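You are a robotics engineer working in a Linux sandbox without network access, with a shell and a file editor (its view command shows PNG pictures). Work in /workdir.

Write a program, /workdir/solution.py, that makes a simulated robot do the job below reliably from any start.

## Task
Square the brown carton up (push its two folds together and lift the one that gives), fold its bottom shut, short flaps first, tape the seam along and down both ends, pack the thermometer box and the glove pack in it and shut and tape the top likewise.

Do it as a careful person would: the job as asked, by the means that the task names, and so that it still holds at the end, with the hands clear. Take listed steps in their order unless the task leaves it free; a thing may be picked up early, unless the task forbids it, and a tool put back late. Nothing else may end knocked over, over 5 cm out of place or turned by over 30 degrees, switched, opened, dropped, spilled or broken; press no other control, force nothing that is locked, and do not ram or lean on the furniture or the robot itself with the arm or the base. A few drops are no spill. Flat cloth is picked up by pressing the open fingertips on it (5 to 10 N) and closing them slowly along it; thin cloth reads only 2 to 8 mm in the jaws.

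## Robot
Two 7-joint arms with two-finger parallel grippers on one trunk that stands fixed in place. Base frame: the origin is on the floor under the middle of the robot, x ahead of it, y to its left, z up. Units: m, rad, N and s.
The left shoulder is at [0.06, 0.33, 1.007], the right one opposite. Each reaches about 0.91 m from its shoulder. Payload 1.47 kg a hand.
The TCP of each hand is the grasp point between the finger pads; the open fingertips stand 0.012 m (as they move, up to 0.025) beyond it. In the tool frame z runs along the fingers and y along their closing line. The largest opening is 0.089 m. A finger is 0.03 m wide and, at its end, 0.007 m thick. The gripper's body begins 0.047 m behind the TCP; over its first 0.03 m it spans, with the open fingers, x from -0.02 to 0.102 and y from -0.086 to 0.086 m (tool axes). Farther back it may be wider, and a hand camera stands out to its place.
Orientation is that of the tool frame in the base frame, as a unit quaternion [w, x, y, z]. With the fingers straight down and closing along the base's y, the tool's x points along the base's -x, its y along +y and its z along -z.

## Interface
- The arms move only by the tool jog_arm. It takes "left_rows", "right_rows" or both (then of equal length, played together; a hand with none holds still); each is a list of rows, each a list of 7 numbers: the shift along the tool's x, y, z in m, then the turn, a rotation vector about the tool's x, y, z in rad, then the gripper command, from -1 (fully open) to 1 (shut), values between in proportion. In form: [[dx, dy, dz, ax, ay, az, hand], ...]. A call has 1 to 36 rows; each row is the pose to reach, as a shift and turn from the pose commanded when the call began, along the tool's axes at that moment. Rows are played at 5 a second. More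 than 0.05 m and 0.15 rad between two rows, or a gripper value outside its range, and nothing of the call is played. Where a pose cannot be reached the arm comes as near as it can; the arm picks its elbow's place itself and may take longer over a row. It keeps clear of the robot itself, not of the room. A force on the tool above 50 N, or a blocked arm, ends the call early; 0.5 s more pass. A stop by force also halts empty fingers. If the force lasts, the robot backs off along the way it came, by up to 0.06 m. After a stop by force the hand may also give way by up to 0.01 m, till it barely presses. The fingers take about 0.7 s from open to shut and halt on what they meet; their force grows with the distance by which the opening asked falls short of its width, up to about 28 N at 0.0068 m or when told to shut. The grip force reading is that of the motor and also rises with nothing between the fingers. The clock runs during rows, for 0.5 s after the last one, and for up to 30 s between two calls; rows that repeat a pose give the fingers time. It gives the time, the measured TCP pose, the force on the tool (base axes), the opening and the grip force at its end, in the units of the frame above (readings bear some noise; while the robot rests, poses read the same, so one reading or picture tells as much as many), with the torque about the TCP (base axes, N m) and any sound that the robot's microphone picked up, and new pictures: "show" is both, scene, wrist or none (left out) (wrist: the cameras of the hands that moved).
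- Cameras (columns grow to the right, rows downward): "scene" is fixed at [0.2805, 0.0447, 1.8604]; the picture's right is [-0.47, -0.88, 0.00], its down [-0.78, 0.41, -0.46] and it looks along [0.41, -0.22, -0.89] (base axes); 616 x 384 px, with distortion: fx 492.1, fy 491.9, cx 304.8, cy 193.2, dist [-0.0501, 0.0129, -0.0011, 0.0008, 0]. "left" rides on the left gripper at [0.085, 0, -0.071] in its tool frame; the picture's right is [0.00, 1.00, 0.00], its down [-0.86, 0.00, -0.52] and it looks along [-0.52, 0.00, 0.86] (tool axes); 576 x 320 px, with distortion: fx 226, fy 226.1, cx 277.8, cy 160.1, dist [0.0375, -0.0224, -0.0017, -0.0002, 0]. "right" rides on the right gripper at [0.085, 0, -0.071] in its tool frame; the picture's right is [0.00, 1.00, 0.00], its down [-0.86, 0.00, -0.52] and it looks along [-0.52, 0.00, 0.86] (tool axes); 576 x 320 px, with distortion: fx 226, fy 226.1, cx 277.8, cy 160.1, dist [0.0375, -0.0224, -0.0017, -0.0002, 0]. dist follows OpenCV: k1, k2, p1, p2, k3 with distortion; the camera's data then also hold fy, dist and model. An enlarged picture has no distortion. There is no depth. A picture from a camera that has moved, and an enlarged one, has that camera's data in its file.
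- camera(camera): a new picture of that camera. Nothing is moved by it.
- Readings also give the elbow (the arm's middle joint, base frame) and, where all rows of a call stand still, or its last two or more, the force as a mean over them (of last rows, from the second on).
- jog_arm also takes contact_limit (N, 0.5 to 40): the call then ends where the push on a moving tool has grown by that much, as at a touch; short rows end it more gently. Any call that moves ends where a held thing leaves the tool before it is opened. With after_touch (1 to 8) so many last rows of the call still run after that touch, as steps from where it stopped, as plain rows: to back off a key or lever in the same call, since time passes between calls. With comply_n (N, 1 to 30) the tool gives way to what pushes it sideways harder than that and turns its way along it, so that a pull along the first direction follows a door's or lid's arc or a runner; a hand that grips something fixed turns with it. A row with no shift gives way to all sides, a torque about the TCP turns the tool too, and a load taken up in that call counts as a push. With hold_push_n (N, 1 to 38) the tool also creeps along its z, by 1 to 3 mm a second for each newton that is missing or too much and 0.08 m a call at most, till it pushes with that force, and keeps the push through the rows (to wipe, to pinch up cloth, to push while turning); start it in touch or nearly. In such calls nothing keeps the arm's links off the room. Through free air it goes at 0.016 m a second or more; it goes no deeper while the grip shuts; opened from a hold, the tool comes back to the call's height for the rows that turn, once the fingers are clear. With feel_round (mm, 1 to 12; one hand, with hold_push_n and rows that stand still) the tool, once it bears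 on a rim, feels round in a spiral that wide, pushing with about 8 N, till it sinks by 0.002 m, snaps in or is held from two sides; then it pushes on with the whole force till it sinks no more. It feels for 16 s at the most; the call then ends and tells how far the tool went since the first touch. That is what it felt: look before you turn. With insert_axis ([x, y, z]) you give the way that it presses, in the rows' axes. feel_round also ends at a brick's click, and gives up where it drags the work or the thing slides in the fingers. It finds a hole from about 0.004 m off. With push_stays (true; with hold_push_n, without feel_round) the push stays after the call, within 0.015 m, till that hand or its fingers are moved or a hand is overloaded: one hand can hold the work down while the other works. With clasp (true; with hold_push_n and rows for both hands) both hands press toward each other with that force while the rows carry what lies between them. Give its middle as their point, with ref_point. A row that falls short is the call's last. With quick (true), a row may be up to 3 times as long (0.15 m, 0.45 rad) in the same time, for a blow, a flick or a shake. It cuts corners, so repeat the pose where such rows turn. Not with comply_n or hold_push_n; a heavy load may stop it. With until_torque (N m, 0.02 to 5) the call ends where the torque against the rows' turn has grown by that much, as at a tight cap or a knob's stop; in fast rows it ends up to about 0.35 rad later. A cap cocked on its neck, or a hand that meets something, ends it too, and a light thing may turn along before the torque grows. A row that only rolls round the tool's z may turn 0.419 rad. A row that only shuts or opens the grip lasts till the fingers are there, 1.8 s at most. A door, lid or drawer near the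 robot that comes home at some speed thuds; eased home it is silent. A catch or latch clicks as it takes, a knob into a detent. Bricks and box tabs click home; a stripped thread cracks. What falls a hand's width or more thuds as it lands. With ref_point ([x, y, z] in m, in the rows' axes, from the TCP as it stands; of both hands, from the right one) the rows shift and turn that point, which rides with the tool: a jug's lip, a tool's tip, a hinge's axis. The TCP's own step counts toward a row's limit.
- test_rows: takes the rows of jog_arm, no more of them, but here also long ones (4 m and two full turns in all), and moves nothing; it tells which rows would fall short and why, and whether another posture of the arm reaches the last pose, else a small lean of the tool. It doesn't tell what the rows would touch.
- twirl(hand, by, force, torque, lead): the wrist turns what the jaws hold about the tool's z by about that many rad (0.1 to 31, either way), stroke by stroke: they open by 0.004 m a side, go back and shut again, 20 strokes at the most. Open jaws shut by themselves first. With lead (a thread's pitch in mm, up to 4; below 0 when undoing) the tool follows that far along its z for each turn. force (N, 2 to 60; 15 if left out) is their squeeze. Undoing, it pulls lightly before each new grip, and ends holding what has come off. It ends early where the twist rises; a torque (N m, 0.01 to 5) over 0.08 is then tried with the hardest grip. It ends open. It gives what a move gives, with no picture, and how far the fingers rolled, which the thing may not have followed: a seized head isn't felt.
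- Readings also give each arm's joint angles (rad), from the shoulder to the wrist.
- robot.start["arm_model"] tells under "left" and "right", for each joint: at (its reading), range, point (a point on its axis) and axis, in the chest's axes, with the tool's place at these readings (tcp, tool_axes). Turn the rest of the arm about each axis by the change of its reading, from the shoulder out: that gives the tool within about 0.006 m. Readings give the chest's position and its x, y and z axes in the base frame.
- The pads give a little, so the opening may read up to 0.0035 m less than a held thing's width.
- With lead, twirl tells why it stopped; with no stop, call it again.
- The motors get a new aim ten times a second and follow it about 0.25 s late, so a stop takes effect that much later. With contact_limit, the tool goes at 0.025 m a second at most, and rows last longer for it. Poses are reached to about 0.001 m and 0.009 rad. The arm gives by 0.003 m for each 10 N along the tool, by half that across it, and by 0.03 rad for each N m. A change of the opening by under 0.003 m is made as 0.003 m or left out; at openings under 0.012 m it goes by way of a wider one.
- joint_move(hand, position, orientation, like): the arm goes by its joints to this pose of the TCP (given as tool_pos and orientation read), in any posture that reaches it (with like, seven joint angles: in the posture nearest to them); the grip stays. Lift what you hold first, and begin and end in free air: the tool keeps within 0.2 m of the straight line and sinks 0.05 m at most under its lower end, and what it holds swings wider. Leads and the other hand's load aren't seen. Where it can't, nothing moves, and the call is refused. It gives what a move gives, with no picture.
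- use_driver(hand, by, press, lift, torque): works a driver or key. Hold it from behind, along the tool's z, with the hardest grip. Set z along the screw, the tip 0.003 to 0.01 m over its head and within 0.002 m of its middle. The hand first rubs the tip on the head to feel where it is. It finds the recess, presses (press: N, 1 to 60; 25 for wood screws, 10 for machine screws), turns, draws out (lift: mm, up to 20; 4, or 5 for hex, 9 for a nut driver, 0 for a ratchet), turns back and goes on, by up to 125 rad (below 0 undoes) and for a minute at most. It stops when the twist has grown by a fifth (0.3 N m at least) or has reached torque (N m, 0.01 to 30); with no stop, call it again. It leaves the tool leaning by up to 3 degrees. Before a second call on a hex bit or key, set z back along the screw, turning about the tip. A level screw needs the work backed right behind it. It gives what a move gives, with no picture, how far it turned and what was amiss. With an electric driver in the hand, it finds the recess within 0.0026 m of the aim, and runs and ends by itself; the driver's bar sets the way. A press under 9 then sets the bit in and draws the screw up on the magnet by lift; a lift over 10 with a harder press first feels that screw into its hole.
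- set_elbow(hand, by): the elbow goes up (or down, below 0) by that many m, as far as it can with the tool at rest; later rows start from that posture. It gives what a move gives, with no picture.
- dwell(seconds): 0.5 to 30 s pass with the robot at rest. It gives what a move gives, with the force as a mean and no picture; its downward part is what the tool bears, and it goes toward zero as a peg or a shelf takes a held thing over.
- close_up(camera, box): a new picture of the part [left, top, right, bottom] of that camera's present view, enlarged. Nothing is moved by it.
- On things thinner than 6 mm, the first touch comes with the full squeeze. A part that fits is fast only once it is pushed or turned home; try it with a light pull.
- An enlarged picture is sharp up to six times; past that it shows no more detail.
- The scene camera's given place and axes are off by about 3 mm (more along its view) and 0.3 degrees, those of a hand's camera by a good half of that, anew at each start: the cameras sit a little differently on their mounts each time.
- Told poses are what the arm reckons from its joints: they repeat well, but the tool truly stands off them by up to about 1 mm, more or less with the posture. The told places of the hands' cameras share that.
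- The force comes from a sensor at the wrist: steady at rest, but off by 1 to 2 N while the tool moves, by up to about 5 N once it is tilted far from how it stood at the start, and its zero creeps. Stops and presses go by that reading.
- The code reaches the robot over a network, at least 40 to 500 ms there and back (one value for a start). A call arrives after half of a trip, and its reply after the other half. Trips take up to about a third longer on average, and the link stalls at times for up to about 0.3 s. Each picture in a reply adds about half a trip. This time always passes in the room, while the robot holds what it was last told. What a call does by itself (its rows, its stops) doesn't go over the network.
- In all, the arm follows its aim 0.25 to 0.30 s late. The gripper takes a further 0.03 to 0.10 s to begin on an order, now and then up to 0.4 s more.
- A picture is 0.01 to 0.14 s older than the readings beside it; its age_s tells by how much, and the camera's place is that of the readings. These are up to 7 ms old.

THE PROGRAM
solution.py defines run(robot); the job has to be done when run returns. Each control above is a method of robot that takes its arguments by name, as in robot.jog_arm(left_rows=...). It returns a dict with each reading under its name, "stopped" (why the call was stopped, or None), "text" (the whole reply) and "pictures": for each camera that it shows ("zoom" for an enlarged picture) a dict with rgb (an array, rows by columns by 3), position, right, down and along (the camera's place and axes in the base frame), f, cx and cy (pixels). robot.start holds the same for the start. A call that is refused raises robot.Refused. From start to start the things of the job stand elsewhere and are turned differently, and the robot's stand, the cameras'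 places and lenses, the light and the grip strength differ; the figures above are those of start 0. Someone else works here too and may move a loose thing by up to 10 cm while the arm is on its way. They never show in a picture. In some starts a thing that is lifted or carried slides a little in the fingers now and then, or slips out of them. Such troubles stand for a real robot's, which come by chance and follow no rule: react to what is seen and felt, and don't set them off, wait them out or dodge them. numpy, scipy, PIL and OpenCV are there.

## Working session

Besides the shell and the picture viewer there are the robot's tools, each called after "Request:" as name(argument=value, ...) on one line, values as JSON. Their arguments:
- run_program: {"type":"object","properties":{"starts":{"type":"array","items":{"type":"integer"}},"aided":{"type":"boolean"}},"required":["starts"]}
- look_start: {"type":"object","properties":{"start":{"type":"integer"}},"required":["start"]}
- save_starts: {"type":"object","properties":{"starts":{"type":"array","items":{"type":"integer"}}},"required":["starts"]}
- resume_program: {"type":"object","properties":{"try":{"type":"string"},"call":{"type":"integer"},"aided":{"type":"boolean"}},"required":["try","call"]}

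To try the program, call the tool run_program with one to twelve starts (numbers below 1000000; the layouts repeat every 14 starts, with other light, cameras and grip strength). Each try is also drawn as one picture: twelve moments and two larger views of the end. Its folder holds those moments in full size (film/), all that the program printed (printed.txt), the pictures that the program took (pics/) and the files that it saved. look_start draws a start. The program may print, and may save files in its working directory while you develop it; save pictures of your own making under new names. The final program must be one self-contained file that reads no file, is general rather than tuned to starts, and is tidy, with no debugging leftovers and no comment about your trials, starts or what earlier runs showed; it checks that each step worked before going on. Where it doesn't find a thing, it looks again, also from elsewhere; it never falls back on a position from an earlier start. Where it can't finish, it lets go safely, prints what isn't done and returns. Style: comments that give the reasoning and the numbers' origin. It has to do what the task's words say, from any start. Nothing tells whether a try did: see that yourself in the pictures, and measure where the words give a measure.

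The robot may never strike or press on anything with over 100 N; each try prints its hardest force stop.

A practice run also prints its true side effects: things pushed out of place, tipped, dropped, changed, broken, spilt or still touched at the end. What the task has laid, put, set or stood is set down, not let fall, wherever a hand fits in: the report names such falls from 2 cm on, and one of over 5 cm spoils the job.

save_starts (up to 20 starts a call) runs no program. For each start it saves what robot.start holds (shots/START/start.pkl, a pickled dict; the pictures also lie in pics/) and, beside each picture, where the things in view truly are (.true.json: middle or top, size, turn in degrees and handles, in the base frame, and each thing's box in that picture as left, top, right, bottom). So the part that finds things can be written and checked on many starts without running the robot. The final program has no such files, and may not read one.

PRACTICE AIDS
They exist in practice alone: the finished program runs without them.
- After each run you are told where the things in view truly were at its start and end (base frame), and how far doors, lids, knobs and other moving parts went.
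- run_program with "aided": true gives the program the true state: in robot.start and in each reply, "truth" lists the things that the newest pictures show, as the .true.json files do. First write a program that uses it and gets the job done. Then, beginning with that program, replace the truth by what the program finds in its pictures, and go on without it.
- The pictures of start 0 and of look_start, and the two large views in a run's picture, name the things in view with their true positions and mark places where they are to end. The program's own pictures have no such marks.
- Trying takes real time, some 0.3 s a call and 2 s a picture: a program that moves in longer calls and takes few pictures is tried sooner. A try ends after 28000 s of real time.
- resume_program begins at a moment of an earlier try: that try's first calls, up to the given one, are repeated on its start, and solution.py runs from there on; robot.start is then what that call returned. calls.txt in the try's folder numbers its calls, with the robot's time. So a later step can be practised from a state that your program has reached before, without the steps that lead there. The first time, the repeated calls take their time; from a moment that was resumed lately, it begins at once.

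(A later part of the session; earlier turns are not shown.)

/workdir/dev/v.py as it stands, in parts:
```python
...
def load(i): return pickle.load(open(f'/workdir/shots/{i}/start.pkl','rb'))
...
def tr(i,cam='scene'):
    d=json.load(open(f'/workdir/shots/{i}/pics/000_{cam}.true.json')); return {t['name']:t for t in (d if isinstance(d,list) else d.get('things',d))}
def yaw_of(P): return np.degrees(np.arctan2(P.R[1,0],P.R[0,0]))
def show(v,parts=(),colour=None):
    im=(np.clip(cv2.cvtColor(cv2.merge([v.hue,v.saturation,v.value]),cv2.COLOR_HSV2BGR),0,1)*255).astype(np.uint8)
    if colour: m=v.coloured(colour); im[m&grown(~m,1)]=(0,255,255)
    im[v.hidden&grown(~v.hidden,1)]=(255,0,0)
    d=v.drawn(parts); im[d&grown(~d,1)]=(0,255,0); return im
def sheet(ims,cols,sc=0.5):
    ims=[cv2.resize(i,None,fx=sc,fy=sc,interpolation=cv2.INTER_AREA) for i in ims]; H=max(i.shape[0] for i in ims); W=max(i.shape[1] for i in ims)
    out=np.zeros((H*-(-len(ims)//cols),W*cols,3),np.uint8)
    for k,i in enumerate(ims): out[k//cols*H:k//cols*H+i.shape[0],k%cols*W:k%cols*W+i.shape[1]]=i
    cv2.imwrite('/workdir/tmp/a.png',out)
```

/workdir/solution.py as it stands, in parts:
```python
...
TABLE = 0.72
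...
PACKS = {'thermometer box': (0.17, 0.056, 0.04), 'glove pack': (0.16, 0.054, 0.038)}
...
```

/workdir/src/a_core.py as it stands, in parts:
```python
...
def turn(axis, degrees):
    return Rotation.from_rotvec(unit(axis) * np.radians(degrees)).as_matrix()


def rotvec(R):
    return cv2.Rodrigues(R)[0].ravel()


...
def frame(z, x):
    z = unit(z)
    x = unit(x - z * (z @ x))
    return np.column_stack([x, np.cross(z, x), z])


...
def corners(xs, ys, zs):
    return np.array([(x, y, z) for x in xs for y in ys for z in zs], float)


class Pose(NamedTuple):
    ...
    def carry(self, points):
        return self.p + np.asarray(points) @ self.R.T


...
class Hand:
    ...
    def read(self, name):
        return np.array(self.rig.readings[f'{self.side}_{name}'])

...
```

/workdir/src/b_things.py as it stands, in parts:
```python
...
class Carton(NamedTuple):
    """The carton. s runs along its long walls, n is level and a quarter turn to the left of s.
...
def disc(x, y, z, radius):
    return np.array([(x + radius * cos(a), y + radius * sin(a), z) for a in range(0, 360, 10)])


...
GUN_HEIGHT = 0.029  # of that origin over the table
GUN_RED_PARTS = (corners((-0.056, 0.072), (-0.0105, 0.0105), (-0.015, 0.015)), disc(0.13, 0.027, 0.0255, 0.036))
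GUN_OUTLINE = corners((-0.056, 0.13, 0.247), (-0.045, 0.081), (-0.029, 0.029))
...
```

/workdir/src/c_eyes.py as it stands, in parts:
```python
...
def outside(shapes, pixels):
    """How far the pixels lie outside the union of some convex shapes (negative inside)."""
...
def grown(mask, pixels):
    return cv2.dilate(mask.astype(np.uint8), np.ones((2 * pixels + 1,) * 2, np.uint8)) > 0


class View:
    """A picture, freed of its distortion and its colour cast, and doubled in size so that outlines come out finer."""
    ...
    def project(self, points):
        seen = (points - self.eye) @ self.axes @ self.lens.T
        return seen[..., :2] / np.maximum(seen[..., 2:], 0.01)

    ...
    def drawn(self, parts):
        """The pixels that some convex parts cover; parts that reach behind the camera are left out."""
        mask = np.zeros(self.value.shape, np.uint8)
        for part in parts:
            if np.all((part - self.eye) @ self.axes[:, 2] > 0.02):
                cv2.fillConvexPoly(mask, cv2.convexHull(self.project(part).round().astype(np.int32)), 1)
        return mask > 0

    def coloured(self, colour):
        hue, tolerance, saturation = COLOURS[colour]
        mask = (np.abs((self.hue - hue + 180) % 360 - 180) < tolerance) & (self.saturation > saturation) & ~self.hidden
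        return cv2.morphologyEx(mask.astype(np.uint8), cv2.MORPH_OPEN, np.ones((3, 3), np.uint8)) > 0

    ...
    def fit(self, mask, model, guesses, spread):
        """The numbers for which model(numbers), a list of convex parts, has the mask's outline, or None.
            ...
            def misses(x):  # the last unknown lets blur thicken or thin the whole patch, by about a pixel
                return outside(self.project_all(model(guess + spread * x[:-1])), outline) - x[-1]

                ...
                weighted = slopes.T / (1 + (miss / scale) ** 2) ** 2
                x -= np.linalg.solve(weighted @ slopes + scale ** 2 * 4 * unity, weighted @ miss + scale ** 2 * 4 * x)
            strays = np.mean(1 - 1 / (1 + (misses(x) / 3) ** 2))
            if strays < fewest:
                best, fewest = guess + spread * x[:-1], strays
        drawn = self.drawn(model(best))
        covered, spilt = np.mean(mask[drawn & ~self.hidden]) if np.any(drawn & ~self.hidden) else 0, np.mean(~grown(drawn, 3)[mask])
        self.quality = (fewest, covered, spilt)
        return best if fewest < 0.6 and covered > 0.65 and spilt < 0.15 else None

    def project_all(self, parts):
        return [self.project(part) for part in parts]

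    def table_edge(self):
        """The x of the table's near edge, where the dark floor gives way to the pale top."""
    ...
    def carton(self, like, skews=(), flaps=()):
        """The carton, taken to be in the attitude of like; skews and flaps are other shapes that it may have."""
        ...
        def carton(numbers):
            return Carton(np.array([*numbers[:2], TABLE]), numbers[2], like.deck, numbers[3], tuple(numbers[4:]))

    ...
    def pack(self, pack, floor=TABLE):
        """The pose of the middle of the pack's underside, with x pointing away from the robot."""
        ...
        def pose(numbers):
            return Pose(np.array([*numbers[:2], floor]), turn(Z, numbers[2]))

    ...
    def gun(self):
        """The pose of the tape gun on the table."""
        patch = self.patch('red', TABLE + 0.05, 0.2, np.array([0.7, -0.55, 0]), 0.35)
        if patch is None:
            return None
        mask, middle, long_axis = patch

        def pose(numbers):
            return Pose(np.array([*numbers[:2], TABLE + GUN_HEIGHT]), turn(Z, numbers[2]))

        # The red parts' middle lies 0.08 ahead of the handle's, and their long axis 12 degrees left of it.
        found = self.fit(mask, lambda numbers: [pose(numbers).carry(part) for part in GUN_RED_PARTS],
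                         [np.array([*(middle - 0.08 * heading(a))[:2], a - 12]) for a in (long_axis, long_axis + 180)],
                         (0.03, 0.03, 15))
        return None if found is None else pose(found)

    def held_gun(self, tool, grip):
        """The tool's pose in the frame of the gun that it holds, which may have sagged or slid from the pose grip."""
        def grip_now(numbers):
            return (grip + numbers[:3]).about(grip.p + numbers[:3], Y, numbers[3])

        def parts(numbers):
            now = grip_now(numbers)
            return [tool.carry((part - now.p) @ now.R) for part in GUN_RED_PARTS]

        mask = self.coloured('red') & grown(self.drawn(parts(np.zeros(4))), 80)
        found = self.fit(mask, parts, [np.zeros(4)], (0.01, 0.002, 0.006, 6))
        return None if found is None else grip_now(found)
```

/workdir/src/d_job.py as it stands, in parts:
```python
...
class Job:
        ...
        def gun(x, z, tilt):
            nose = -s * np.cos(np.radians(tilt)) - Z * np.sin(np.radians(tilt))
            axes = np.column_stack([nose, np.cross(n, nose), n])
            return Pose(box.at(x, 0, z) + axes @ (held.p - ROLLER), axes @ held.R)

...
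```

View /workdir/start0/pics/000_scene.png

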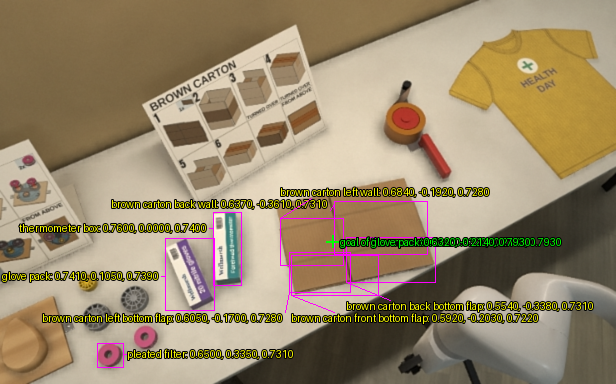

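```bash
cd /workdir; cat dev/e3.py; ls runs | tail -30; cat runs/048_start4/printed.txt | head -40; nproc; free -g
```

```text
def wall(b):
    T = truth(b.last)
    for n in ('left wall','right wall'):
        if n in T: return T[n]['now']
    return 180-T['back wall']['now'] if 'back wall' in T else -1
def main(robot):
    b = Bot(robot); A = {h:Arm(robot.start, h) for h in ('left','right')}
    g = grip_for(0.045); first=True
    lead = np.array([-0.016, 0, 0.023])
    t = truth(robot.start)['brown carton']; C = np.array(t['centre']); C[2] = 0.72
    u = rot(Z, t['yaw']) @ X
    for tl, zl, tr, zr in ((5,0.0035,13,0.0092),(5,0.0035,13,0.0105),(5,0.0045,8,0.008),(-4,0.001,13,0.0095)):
        RL = frame(-Z*np.cos(np.radians(tl)) + u*np.sin(np.radians(tl)), x=-u)
        RR = frame(-Z*np.cos(np.radians(tr)) - u*np.sin(np.radians(tr)), x=u)
        pL = C - 0.105*u - 0.008*u + zl*Z - RL@lead
        pR = C + 0.245*u + 0.008*u + zr*Z - RR@lead
        if first:
            for h, p, R in (('left', pL, RL), ('right', pR, RR)):
                q = best_q(A[h], p + 0.15*Z, R); goq(b, A[h], h, q)
            first=False
        b.move(left=(pL+0.02*Z, RL, g), right=(pR+0.02*Z, RR, g))
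        b.move(left=(pL,), right=(pR,))
        b.move(left=(pL+0.011*u,), right=(pR-0.011*u,), step=0.003, hold=2)
        def rep():
            print(np.round([b.force('left')@u,b.force('left')[2],b.force('right')@u,b.force('right')[2]],1), np.round([1000*((b.pose(h)[0]+b.pose(h)[1]@lead)[2]-0.72) for h in ('left','right')],1), wall(b))
        print('trial',tl,zl,tr,zr); rep()
        b.move(left=(b.cmd['left'][0]+0.003*u+0.006*Z,), right=(b.cmd['right'][0]-0.003*u+0.006*Z,), step=0.002, hold=2); rep()
        for k in range(4):
            b.move(right=(b.cmd['right'][0]-0.004*u,), left=(b.cmd['left'][0]+0.004*u,), step=0.002, hold=2); rep()
            if wall(b)>4: break
        if wall(b)>4: break
        b.move(left=(b.cmd['left'][0]-0.005*Z,), right=(b.cmd['right'][0]-0.005*Z,), step=0.002)
        b.move(left=(pL,), right=(pR,), step=0.005)
    b.pic('right'); b.pic('left'); b.pic('scene')
020_start6
021_start6
022_start6
023_start6
024_start6
025_start6
026_start6
027_start6
028_start6
029_start6
030_start6
031_start6
032_start6
033_start6
034_start6
035_start6
036_start6
037_start6
038_start6
039_start6
040_start6
041_start6
042_start6
043_start6
044_start6
045_start6
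046_start6
047_start6
048_start13
048_start4
press -0.0037 0.0893 [0.5 0.  0. ] [-5.  -1.2 11.7] F=[0.689, -0.146, 0.722] -87.0 t0
half [ 0.5 -0.2  0. ] [2.4 0.9 8. ] F=[0.654, -0.159, 0.722] -89.0 t0
there [ 0.5 -0.1  0. ] [3.  1.2 9.4] F=[0.616, -0.174, 0.722] -90.0 t0
after [ 0.6 -0.2  0.1] [-0.3 -0.4 -0.3] F=[0.613, -0.174, 0.722] -90.0 t0
held [-0.034 -0.001 -0.028] [ 0.031 -0.018  0.038] want [-0.036  0.    -0.027] [ 0.033 -0.018  0.038] 3
held [-0.032 -0.001 -0.03 ] [ 0.031 -0.018  0.041] want [-0.036  0.    -0.027] [ 0.033 -0.018  0.038] 6
held [-0.031 -0.    -0.029] [ 0.031 -0.017  0.041] want [-0.036  0.    -0.027] [ 0.033 -0.018  0.038] 5
2
               total        used        free      shared  buff/cache   available
Mem:               3           0           3           0           0           3
Swap:              0           0           0
```

```bash
cd /workdir; python3 - <<'E'
import pickle
log=pickle.load(open('runs/048_start4/log.pkl','rb'))
for tag,cam,r in log: print(tag,cam,list(r['pictures'].keys()),[t['name'] for t in r['truth']][:30] if tag=='flat' else '')
r=log[1][2]
print({k:v for k,v in r.items() if k not in('pictures','truth','text')})
print({k:v for k,v in r['pictures']['right'].items() if k!='rgb'})
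for t in r['truth']:
    if 'carton' in t['name']: print(t)
E
```

```text
home scene ['scene'] 
flat right ['right'] ['brown carton', 'thermometer box', 'brown carton inside', 'glove pack', 'brown carton back bottom flap', 'brown carton front bottom flap', 'brown carton left bottom flap', 'brown carton back wall', 'brown carton left wall']
flat right ['right'] ['brown carton', 'thermometer box', 'brown carton inside', 'glove pack', 'brown carton back bottom flap', 'brown carton front bottom flap', 'brown carton left bottom flap', 'brown carton back wall', 'brown carton left wall', 'brown carton back top flap', 'brown carton front top flap', 'brown carton left top flap']
packs left ['left'] 
thermometer box left ['left'] 
glove pack left ['left'] 
gun right ['right'] 
gun hover right ['right'] 
held right ['right'] 
held right ['right'] 
held right ['right'] 
held right ['right'] 
{'stopped': None, 'time_s': 22.4, 'left_tool_pos': [0.3598, 0.4202, 1.08], 'left_orientation': [0.002, 0.002, 1.0, -0.001], 'left_wrist_force': [0.1, -0.2, 0.0], 'left_torque': [0.04, 0.02, 0.0], 'left_grip_width': 0.089, 'left_grasp_force': 0.1, 'left_joint angles': [-0.265, -0.562, -0.021, 2.231, -0.009, 1.471, 2.857], 'left_elbow': [-0.0479, 0.302, 1.2829], 'right_tool_pos': [0.5005, -0.2498, 1.1003], 'right_orientation': [0.086, 0.002, 0.996, 0.001], 'right_wrist_force': [-0.1, 0.5, -0.5], 'right_torque': [-0.07, 0.0, 0.0], 'right_grip_width': 0.089, 'right_grasp_force': 0.1, 'right_joint angles': [0.169, -0.241, 0.023, 1.958, -0.026, 1.255, -2.941], 'right_elbow': [0.0411, -0.3319, 1.304], 'chest position': [-0.0, -0.0001, 1.0069], 'chest axes': [[1.0, 0.0, 0.0], [0.0, 1.0, 0.0], [0.0, 0.0, 1.0]], 'taken': ''}
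{'position': array([ 0.4047, -0.2492,  1.1556]), 'right': array([0.0025, 1.    , 0.0013]), 'down': array([ 0.7538, -0.0028,  0.6572]), 'along': array([ 6.572e-01, -7.000e-04, -7.538e-01]), 'f': 226.0, 'cx': 277.8, 'cy': 160.1, 'fy': 226.1, 'dist': array([ 0.0375, -0.0224, -0.0017, -0.0002,  0.    ]), 'model': 'radial', 'age_s': 0.04}
{'name': 'brown carton', 'centre': [0.687, -0.147, 0.722], 'size': [0.21, 0.101, 0.004], 'yaw': -87.0, 'tilt': 0, 'foot_top_z': [0.72, 0.723]}
{'name': 'brown carton inside', 'top': [0.642, -0.149, 0.793], 'size': [0.198, 0.128], 'yaw': -87.0}
{'name': 'brown carton back bottom flap', 'centre': [0.607, -0.291, 0.731], 'handles': [[0.582, -0.326, 0.731]], 'moves': 'turns', 'axis': [0.05, -1.0, 0.0], 'pivot': [0.643, -0.289, 0.731], 'now': 0.0, 'shut_open': [90.0, 0.0]}
{'name': 'brown carton front bottom flap', 'centre': [0.601, -0.151, 0.722], 'handles': [[0.572, -0.118, 0.722]], 'moves': 'turns', 'axis': [-0.05, 1.0, 0.0], 'pivot': [0.636, -0.149, 0.722], 'now': 0.0, 'shut_open': [90.0, 0.0]}
{'name': 'brown carton left bottom flap', 'centre': [0.603, -0.116, 0.728], 'handles': [[0.577, -0.139, 0.729]], 'moves': 'turns', 'axis': [0.05, -1.0, 0.03], 'pivot': [0.639, -0.114, 0.728], 'now': 0.0, 'shut_open': [90.0, 0.0]}
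{'name': 'brown carton back wall', 'centre': [0.694, -0.286, 0.731], 'moves': 'turns', 'axis': [-1.0, -0.05, 0.0], 'pivot': [0.699, -0.391, 0.729], 'now': 178.0, 'shut_open': [90.0, 0.0]}
{'name': 'brown carton left wall', 'centre': [0.685, -0.112, 0.728], 'moves': 'turns', 'axis': [-1.0, -0.05, 0.0], 'pivot': [0.689, -0.182, 0.729], 'now': 2.0, 'shut_open': [90.0, 0.0]}
```

```bash
cd /workdir; cat > dev/v2.py <<'E'
exec(open('/workdir/dev/v.py').read())
log=pickle.load(open('/workdir/runs/048_start4/log.pkl','rb'))
beta=46
GRIP=Pose(np.array([.045,0,.005]),frame((sin(beta),0,-cos(beta)),X))
def tp(r,side):
    w,x,y,z=r[side+'_orientation']; return Pose(np.array(r[side+'_tool_pos']),Rotation.from_quat([x,y,z,w]).as_matrix())
ims=[]
for tag,cam,r in log:
    t0=time.time(); v=View(r['pictures'][cam]); T={t['name']:t for t in r['truth']}; parts=[]; col=None
    if tag in('flat','home'):
        b=v.carton(Carton(np.array([.65,-.25,TABLE]),-90,LYING,2)); col='brown'
        print(tag,v.quality,None if b is None else (b.centre-.0717*b.s,b.yaw),T['brown carton']['centre'],T['brown carton']['yaw'],v.table_edge())
        if b is not None: parts=list(b.parts())
    if tag in('packs','thermometer box','glove pack','home','flat'):
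        for p in PACKS:
            P=v.pack(p); t=T.get(p.name)
            print(tag,p.name,getattr(v,'quality',None),None if P is None else (P.p,yaw_of(P)),t and (t['centre'],t['yaw']))
            if P is not None: parts+=list(p.parts(P,v.eye))
    if tag.startswith('gun') or tag=='home':
        P=v.gun(); t=T.get('red tape gun'); col='red'
        print(tag,v.quality,None if P is None else (P.p,yaw_of(P)),t and (t['handles'],t['yaw']))
        if P is not None: parts+=[P.carry(x) for x in GUN_RED_PARTS]
    if tag=='held':
        tool=tp(r,'right'); G=v.held_gun(tool,GRIP); t=T['red tape gun']; col='red'
        if G is not None:
            print(tag,v.quality,G.p,np.degrees(rotvec(G.R@GRIP.R.T)),'handle in tool',-G.p@G.R,(np.array(t['handles'][0])-tool.p)@tool.R,'centre',(np.array([.095,.018,0])-G.p)@G.R,(np.array(t['centre'])-tool.p)@tool.R,t['tilt'])
            parts=[tool.carry((part-G.p)@G.R) for part in GUN_RED_PARTS]
        else: print(tag,None,v.quality)
    print('   %.1fs'%(time.time()-t0)); ims.append(show(v,parts,col))
sheet(ims,3,0.5)
E
python3 dev/v2.py
```

```text
home (np.float64(0.2783934438543585), np.float64(0.9698644168306423), np.float64(0.0)) (array([ 0.687, -0.138,  0.72 ]), np.float64(-87.25753233604502)) [0.687, -0.147, 0.722] -87.0 0.4880000000000001
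home thermometer box (np.float64(0.35134125831500396), np.float64(0.6873985060084443), np.float64(0.0)) (array([0.65 , 0.012, 0.72 ]), np.float64(6.599274264745794)) ([0.649, 0.009, 0.74], 4.0)
home glove pack (np.float64(0.08818137258297555), np.float64(0.8622689380210221), np.float64(0.0)) (array([0.723, 0.106, 0.72 ]), np.float64(6.224516662753009)) ([0.721, 0.098, 0.739], 6.0)
home (np.float64(0.07460333938619636), np.float64(0.9250110766504209), np.float64(0.0)) (array([ 0.693, -0.549,  0.749]), np.float64(11.588643151707863)) None
   1.0s
flat (np.float64(0.24067698300626023), np.float64(0.9664300084797899), np.float64(0.0)) (array([ 0.688, -0.144,  0.72 ]), np.float64(-87.30937949154065)) [0.687, -0.147, 0.722] -87.0 0.4880000000000001
flat thermometer box (np.float64(0.2719470317323245), np.float64(0.8171806167400881), np.float64(0.01976980365605958)) (array([0.64 , 0.012, 0.72 ]), np.float64(3.717064512167494)) ([0.649, 0.009, 0.74], 4.0)
flat glove pack (np.float64(0.28403361590421183), np.float64(0.8154948499776086), np.float64(0.0)) (array([0.718, 0.101, 0.72 ]), np.float64(5.275443315514456)) ([0.721, 0.098, 0.739], 6.0)
   0.8s
flat (np.float64(0.25574048050053144), np.float64(0.9676971004073808), np.float64(0.0)) (array([ 0.613, -0.168,  0.72 ]), np.float64(-90.06761717457321)) [0.613, -0.174, 0.722] -90.0 0.4860000000000001
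flat thermometer box (np.float64(0.2293836198390691), np.float64(0.8424158278375564), np.float64(0.02368558042686101)) (array([0.639, 0.011, 0.72 ]), np.float64(3.5638103041564766)) ([0.649, 0.009, 0.74], 4.0)
flat glove pack (np.float64(0.22228524435157393), np.float64(0.8465095465393795), np.float64(0.0)) (array([0.72 , 0.101, 0.72 ]), np.float64(5.331061486077195)) ([0.721, 0.098, 0.739], 6.0)
   0.5s
packs thermometer box (np.float64(0.16019020209847984), np.float64(0.6862281116895409), np.float64(0.006780221597486357)) (array([0.644, 0.006, 0.72 ]), np.float64(3.7718250540489024)) ([0.649, 0.009, 0.74], 4.0)
packs glove pack (np.float64(0.1683759478279959), np.float64(0.729258478635754), np.float64(0.07401503074470508)) (array([0.708, 0.093, 0.72 ]), np.float64(6.654752370090351)) ([0.721, 0.098, 0.739], 6.0)
   0.2s
thermometer box thermometer box (np.float64(0.38105496413558826), np.float64(0.7497867215335976), np.float64(0.0)) (array([0.648, 0.008, 0.72 ]), np.float64(3.551170091958307)) ([0.649, 0.009, 0.74], 4.0)
thermometer box glove pack (np.float64(0.48096880259368424), np.float64(0.6191892442452638), np.float64(0.0)) (array([0.723, 0.068, 0.72 ]), np.float64(6.3385032547481535)) ([0.721, 0.098, 0.739], 6.0)
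   0.2s
glove pack thermometer box (np.float64(0.4080100633785255), np.float64(0.39734409582085667), np.float64(0.0)) None ([0.649, 0.009, 0.74], 4.0)
glove pack glove pack (np.float64(0.4449242607300394), np.float64(0.7461928934010152), np.float64(0.0)) (array([0.721, 0.096, 0.72 ]), np.float64(6.365806799701014)) ([0.721, 0.098, 0.739], 6.0)
   0.3s
gun (np.float64(0.11046391542734675), np.float64(0.9453572793274742), np.float64(0.0)) (array([ 0.692, -0.551,  0.749]), np.float64(11.32407799841348)) ([[0.693, -0.552, 0.749]], 11.0)
   0.2s
gun hover (np.float64(0.08692673637847104), np.float64(0.9843156615524836), np.float64(0.0)) (array([ 0.692, -0.553,  0.749]), np.float64(11.26144378055531)) ([[0.693, -0.552, 0.749]], 11.0)
   0.2s
held (np.float64(0.14992503889140754), np.float64(0.9899437550609502), np.float64(0.005069199457259158)) [0.047 0.001 0.002] [0.    2.798 0.   ] handle in tool [-0.036  0.001 -0.031] [-0.036 -0.    -0.027] centre [ 0.033 -0.017  0.034] [ 0.032 -0.018  0.036] 0
   0.2s
held (np.float64(0.18218961125903696), np.float64(0.9875357557237877), np.float64(0.006553229317438428)) [0.047 0.001 0.001] [ 0.    -0.196  0.   ] handle in tool [-0.033  0.001 -0.033] [-0.034 -0.001 -0.028] centre [ 0.032 -0.017  0.036] [ 0.031 -0.018  0.038] 3
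   0.2s
held (np.float64(0.2369428295593056), np.float64(0.9793103448275862), np.float64(0.00867876579319604)) [0.045 0.001 0.002] [ 0.  -2.8  0. ] handle in tool [-0.031  0.001 -0.033] [-0.032 -0.001 -0.03 ] centre [ 0.031 -0.017  0.038] [ 0.031 -0.018  0.041] 6
   0.2s
held (np.float64(0.29908822459104334), np.float64(0.9749541185361114), np.float64(0.007655973943247239)) [0.045 0.001 0.001] [ 0.    -2.891  0.   ] handle in tool [-0.031  0.001 -0.033] [-0.031 -0.    -0.029] centre [ 0.032 -0.017  0.038] [ 0.031 -0.017  0.041] 5
   0.1s
```

View /workdir/tmp/a.png

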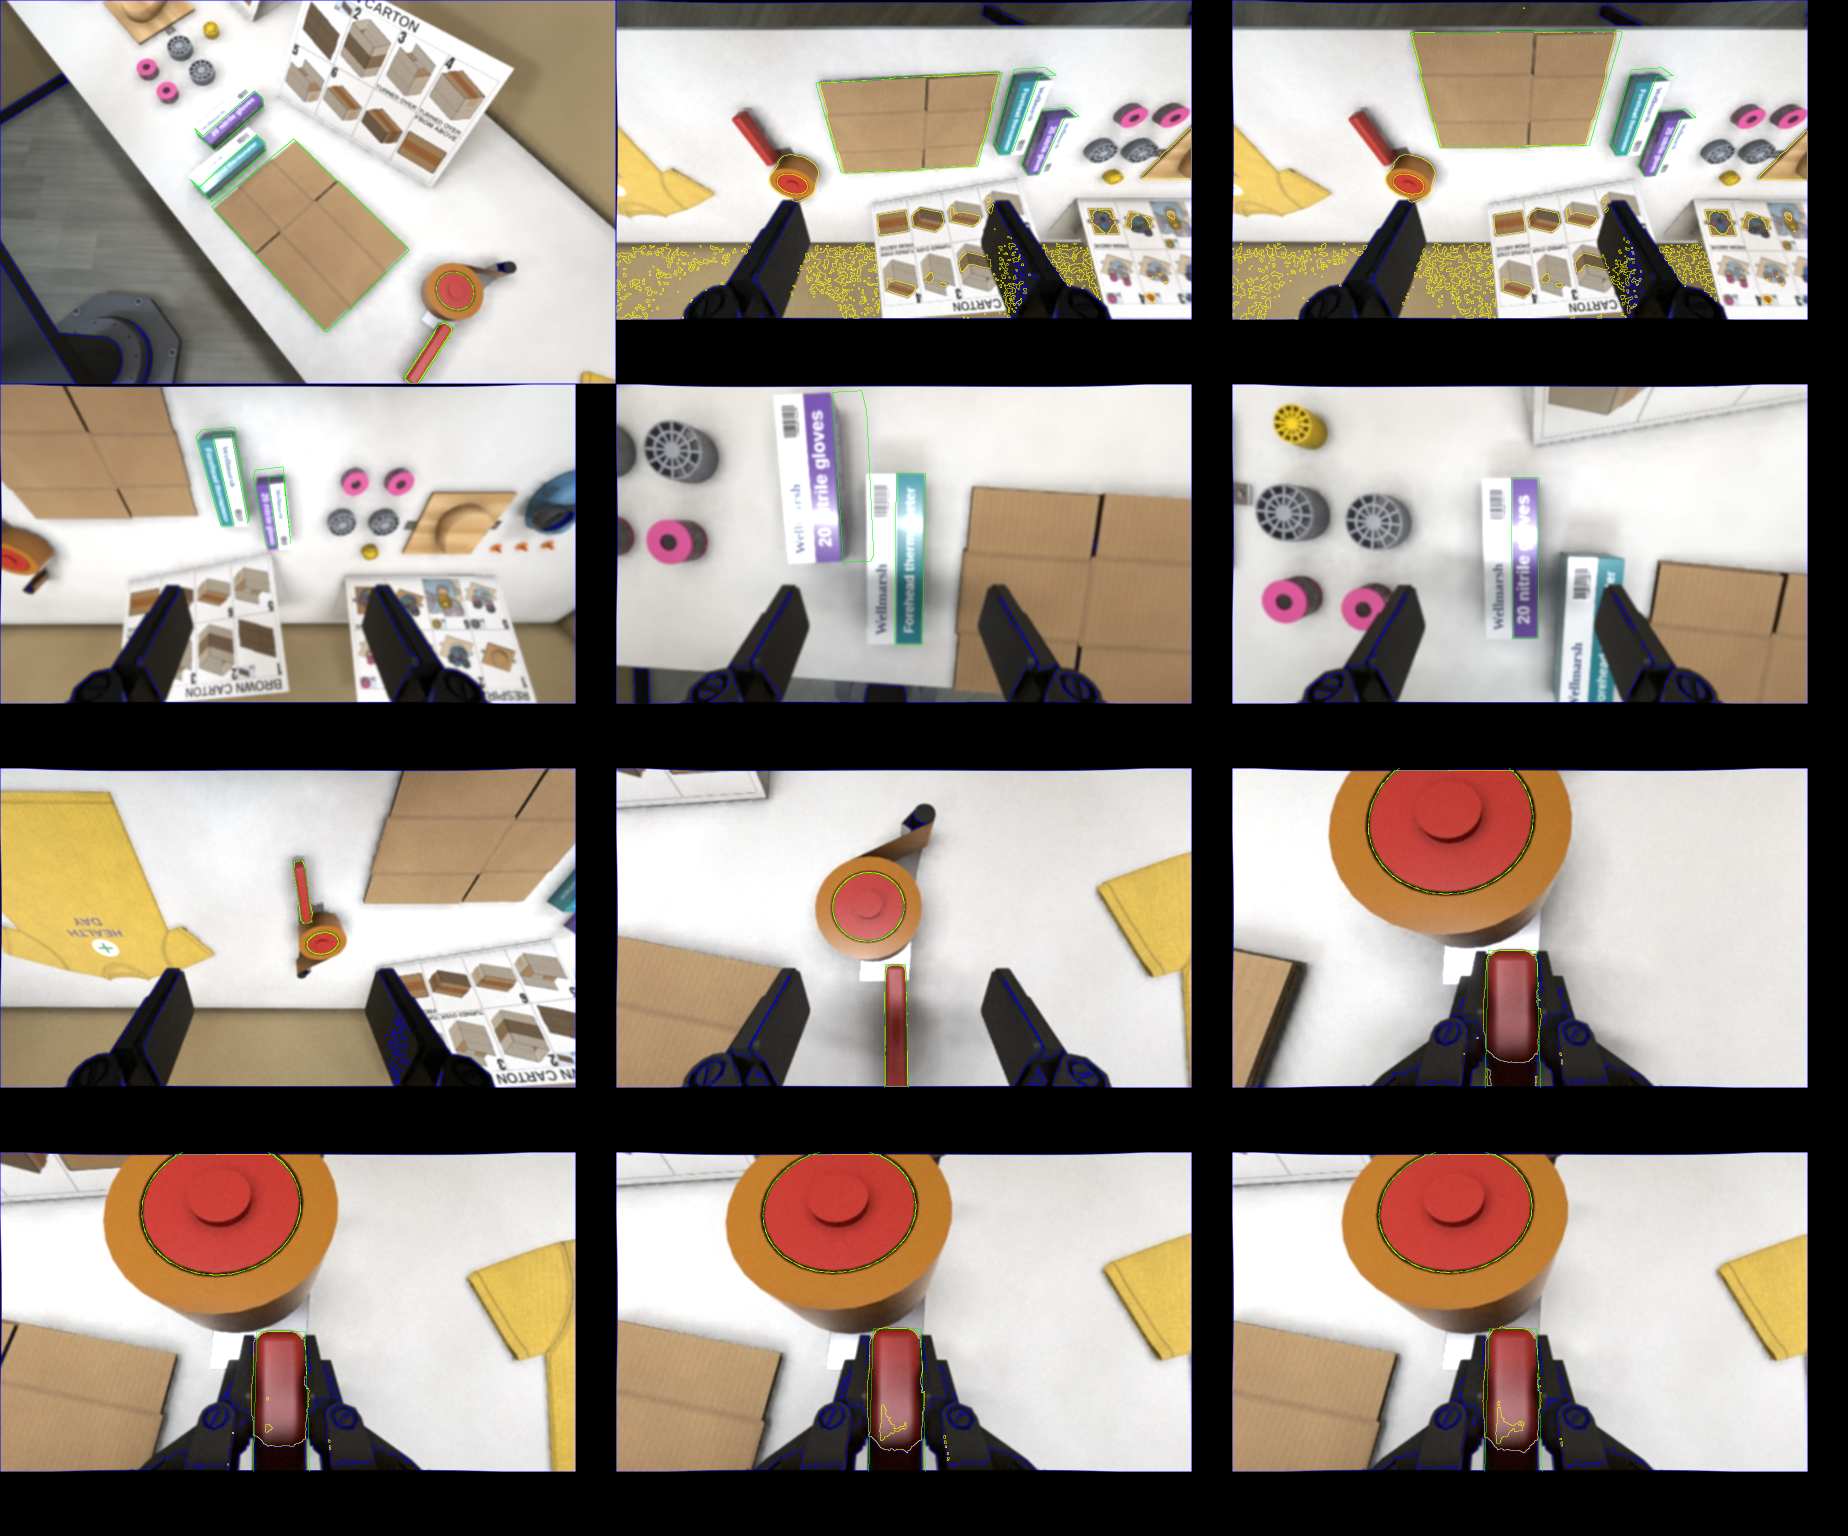

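```bash
cd /workdir; cat > dev/v3.py <<'E'
exec(open('/workdir/dev/v.py').read())
from scipy.optimize import least_squares
log=pickle.load(open('/workdir/runs/048_start4/log.pkl','rb'))
data=[]
for tag,cam,r in log[6:9]:
    v=View(r['pictures'][cam]); t={t['name']:t for t in r['truth']}['red tape gun']
    P=Pose(np.array(t['handles'][0]),turn(Z,11.3)); m=v.coloured('red'); m=cv2.morphologyEx(m.astype(np.uint8),cv2.MORPH_CLOSE,np.ones((7,7),np.uint8))>0
    o=np.argwhere(m&grown(~m,1)&~grown(v.hidden,4))[:,::-1].astype(float); data.append((v,P,o[::len(o)//400+1]))
def parts(x): return (corners((x[0],x[1]),(-x[2],x[2]),(-x[3],x[3])),disc(*x[4:8]))
def f(x): return np.concatenate([outside([v.project(P.carry(p+[x[8],x[9],0])) for p in parts(x)],o) for v,P,o in data]+[x[8:]*3000])
x0=np.array([-.056,.072,.0105,.015,.13,.027,.0255,.036,0,0])
r=least_squares(f,x0,loss='cauchy',f_scale=1.5,x_scale=.001); np.set_printoptions(precision=4); print(r.x,np.median(abs(f(x0))),np.median(abs(r.fun)))
E
python3 dev/v3.py
python3 - <<'E'
exec(open('/workdir/dev/v.py').read())
for i in range(14):
    T=tr(i); T.update(tr(i,'left')); T.update(tr(i,'right'))
    print(i,*[(T[n]['centre'][:2],T[n]['yaw']) if n in T else None for n in ('brown carton','thermometer box','glove pack','red tape gun')])
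E
```

```text
[-0.0472  0.0679  0.0094  0.0352  0.1284  0.0266  0.0271  0.0364 -0.     -0.0007] 2.1153948200590094 0.7431689255237757
0 None ([0.76, 0.0], -21.0) ([0.741, 0.105], 0.0) None
1 ([0.667, -0.218], -78.0) ([0.79, -0.027], 3.0) ([0.735, 0.07], -7.0) None
2 None ([0.753, 0.037], -5.0) ([0.705, 0.139], -2.0) None
3 ([0.701, -0.203], -117.0) ([0.724, -0.011], 2.0) ([0.624, 0.112], 0.0) None
4 ([0.687, -0.147], -87.0) ([0.649, 0.009], 4.0) ([0.721, 0.098], 6.0) None
5 ([0.641, -0.154], -77.0) ([0.73, 0.013], -6.0) ([0.664, 0.148], -27.0) None
6 ([0.618, -0.161], -89.0) ([0.674, 0.044], -2.0) ([0.681, 0.152], 1.0) None
7 ([0.67, -0.139], -87.0) ([0.728, 0.04], 4.0) ([0.642, 0.145], -11.0) None
8 ([0.686, -0.155], -102.0) ([0.79, 0.02], 9.0) ([0.709, 0.128], -3.0) ([0.736, -0.562], -5.0)
9 ([0.66, -0.183], -70.0) ([0.758, 0.021], -20.0) ([0.666, 0.14], -11.0) None
10 ([0.604, -0.16], -90.0) ([0.718, 0.023], 9.0) ([0.602, 0.13], 18.0) None
11 None ([0.63, 0.018], -16.0) ([0.759, 0.149], -15.0) None
12 ([0.673, -0.177], -89.0) ([0.717, -0.015], -2.0) ([0.607, 0.127], 5.0) None
13 ([0.661, -0.192], -71.0) ([0.783, -0.018], -6.0) ([0.729, 0.118], -26.0) None
```

```bash
cd /workdir; python3 - <<'E'
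import re
s=open('src/b_things.py').read()
s=s.replace("GUN_RED_PARTS = (corners((-0.056, 0.072), (-0.0105, 0.0105), (-0.015, 0.015)), disc(0.13, 0.027, 0.0255, 0.036))",
"GUN_HANDLE = corners((-0.054, 0.07), (-0.0097, 0.0097), (-0.015, 0.015))\nGUN_HUB = disc(0.1284, 0.0266, 0.0271, 0.0364)  # the upper face of the roll's core; it and the handle are red")
open('src/b_things.py','w').write(s)
s=open('src/c_eyes.py').read()
s=s.replace("[pose(numbers).carry(part) for part in GUN_RED_PARTS]","[pose(numbers).carry(part) for part in (GUN_HANDLE, GUN_HUB)]")
a=s.index("        def parts(numbers):\n            now = grip_now"); b=s.index("        return None if found is None else grip_now(found)")
s=s[:a]+'''        def hub(numbers):
            now = grip_now(numbers)
            return [tool.carry((GUN_HUB - now.p) @ now.R)]

        # The hub fills a third of the picture's height. The handle is left out: the fingers' shine spoils its outline.
        _, labels = cv2.connectedComponents(self.coloured('red').astype(np.uint8))
        counts = np.bincount(labels[self.drawn(hub(np.zeros(4)))], minlength=2)
        found = self.fit(labels == 1 + counts[1:].argmax(), hub, [np.zeros(4)], (0.01, 0.002, 0.002, 6))
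'''+s[b:]
s=s.replace("outside(self.project_all(model(guess + spread * x[:-1])), outline)","outside(map(self.project, model(guess + spread * x[:-1])), outline)")
s=s.replace('''    def project_all(self, parts):
        return [self.project(part) for part in parts]

''','')
s=s.replace("covered > 0.65","covered > 0.55")
open('src/c_eyes.py','w').write(s)
s=open('dev/v2.py').read().replace('GUN_RED_PARTS','(GUN_HANDLE,GUN_HUB)').replace("for tag,cam,r in log:","for tag,cam,r in log[6:]:").replace("v.quality","np.round(v.quality,2)")
open('dev/v2.py','w').write(s)
E
python3 dev/v2.py | grep -v '^   '
```

```text
gun [0.2  0.94 0.  ] (array([ 0.692, -0.551,  0.749]), np.float64(11.44252172080876)) ([[0.693, -0.552, 0.749]], 11.0)
gun hover [0.11 0.99 0.  ] (array([ 0.694, -0.553,  0.749]), np.float64(11.321007860680194)) ([[0.693, -0.552, 0.749]], 11.0)
held [0.04 1.   0.  ] [ 0.045 -0.     0.005] [0.    2.831 0.   ] handle in tool [-0.036 -0.    -0.027] [-0.036 -0.    -0.027] centre [ 0.033 -0.018  0.038] [ 0.032 -0.018  0.036] 0
held [0.03 1.   0.  ] [0.044 0.    0.004] [0.    0.002 0.   ] handle in tool [-0.034  0.    -0.029] [-0.034 -0.001 -0.028] centre [ 0.032 -0.018  0.039] [ 0.031 -0.018  0.038] 3
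held [0.04 1.   0.  ] [0.043 0.    0.004] [ 0.    -2.762  0.   ] handle in tool [-0.032  0.    -0.03 ] [-0.032 -0.001 -0.03 ] centre [ 0.031 -0.018  0.042] [ 0.031 -0.018  0.041] 6
held [0.04 1.   0.  ] [0.043 0.    0.004] [ 0.    -2.841  0.   ] handle in tool [-0.031  0.    -0.03 ] [-0.031 -0.    -0.029] centre [ 0.031 -0.018  0.042] [ 0.031 -0.017  0.041] 5
```

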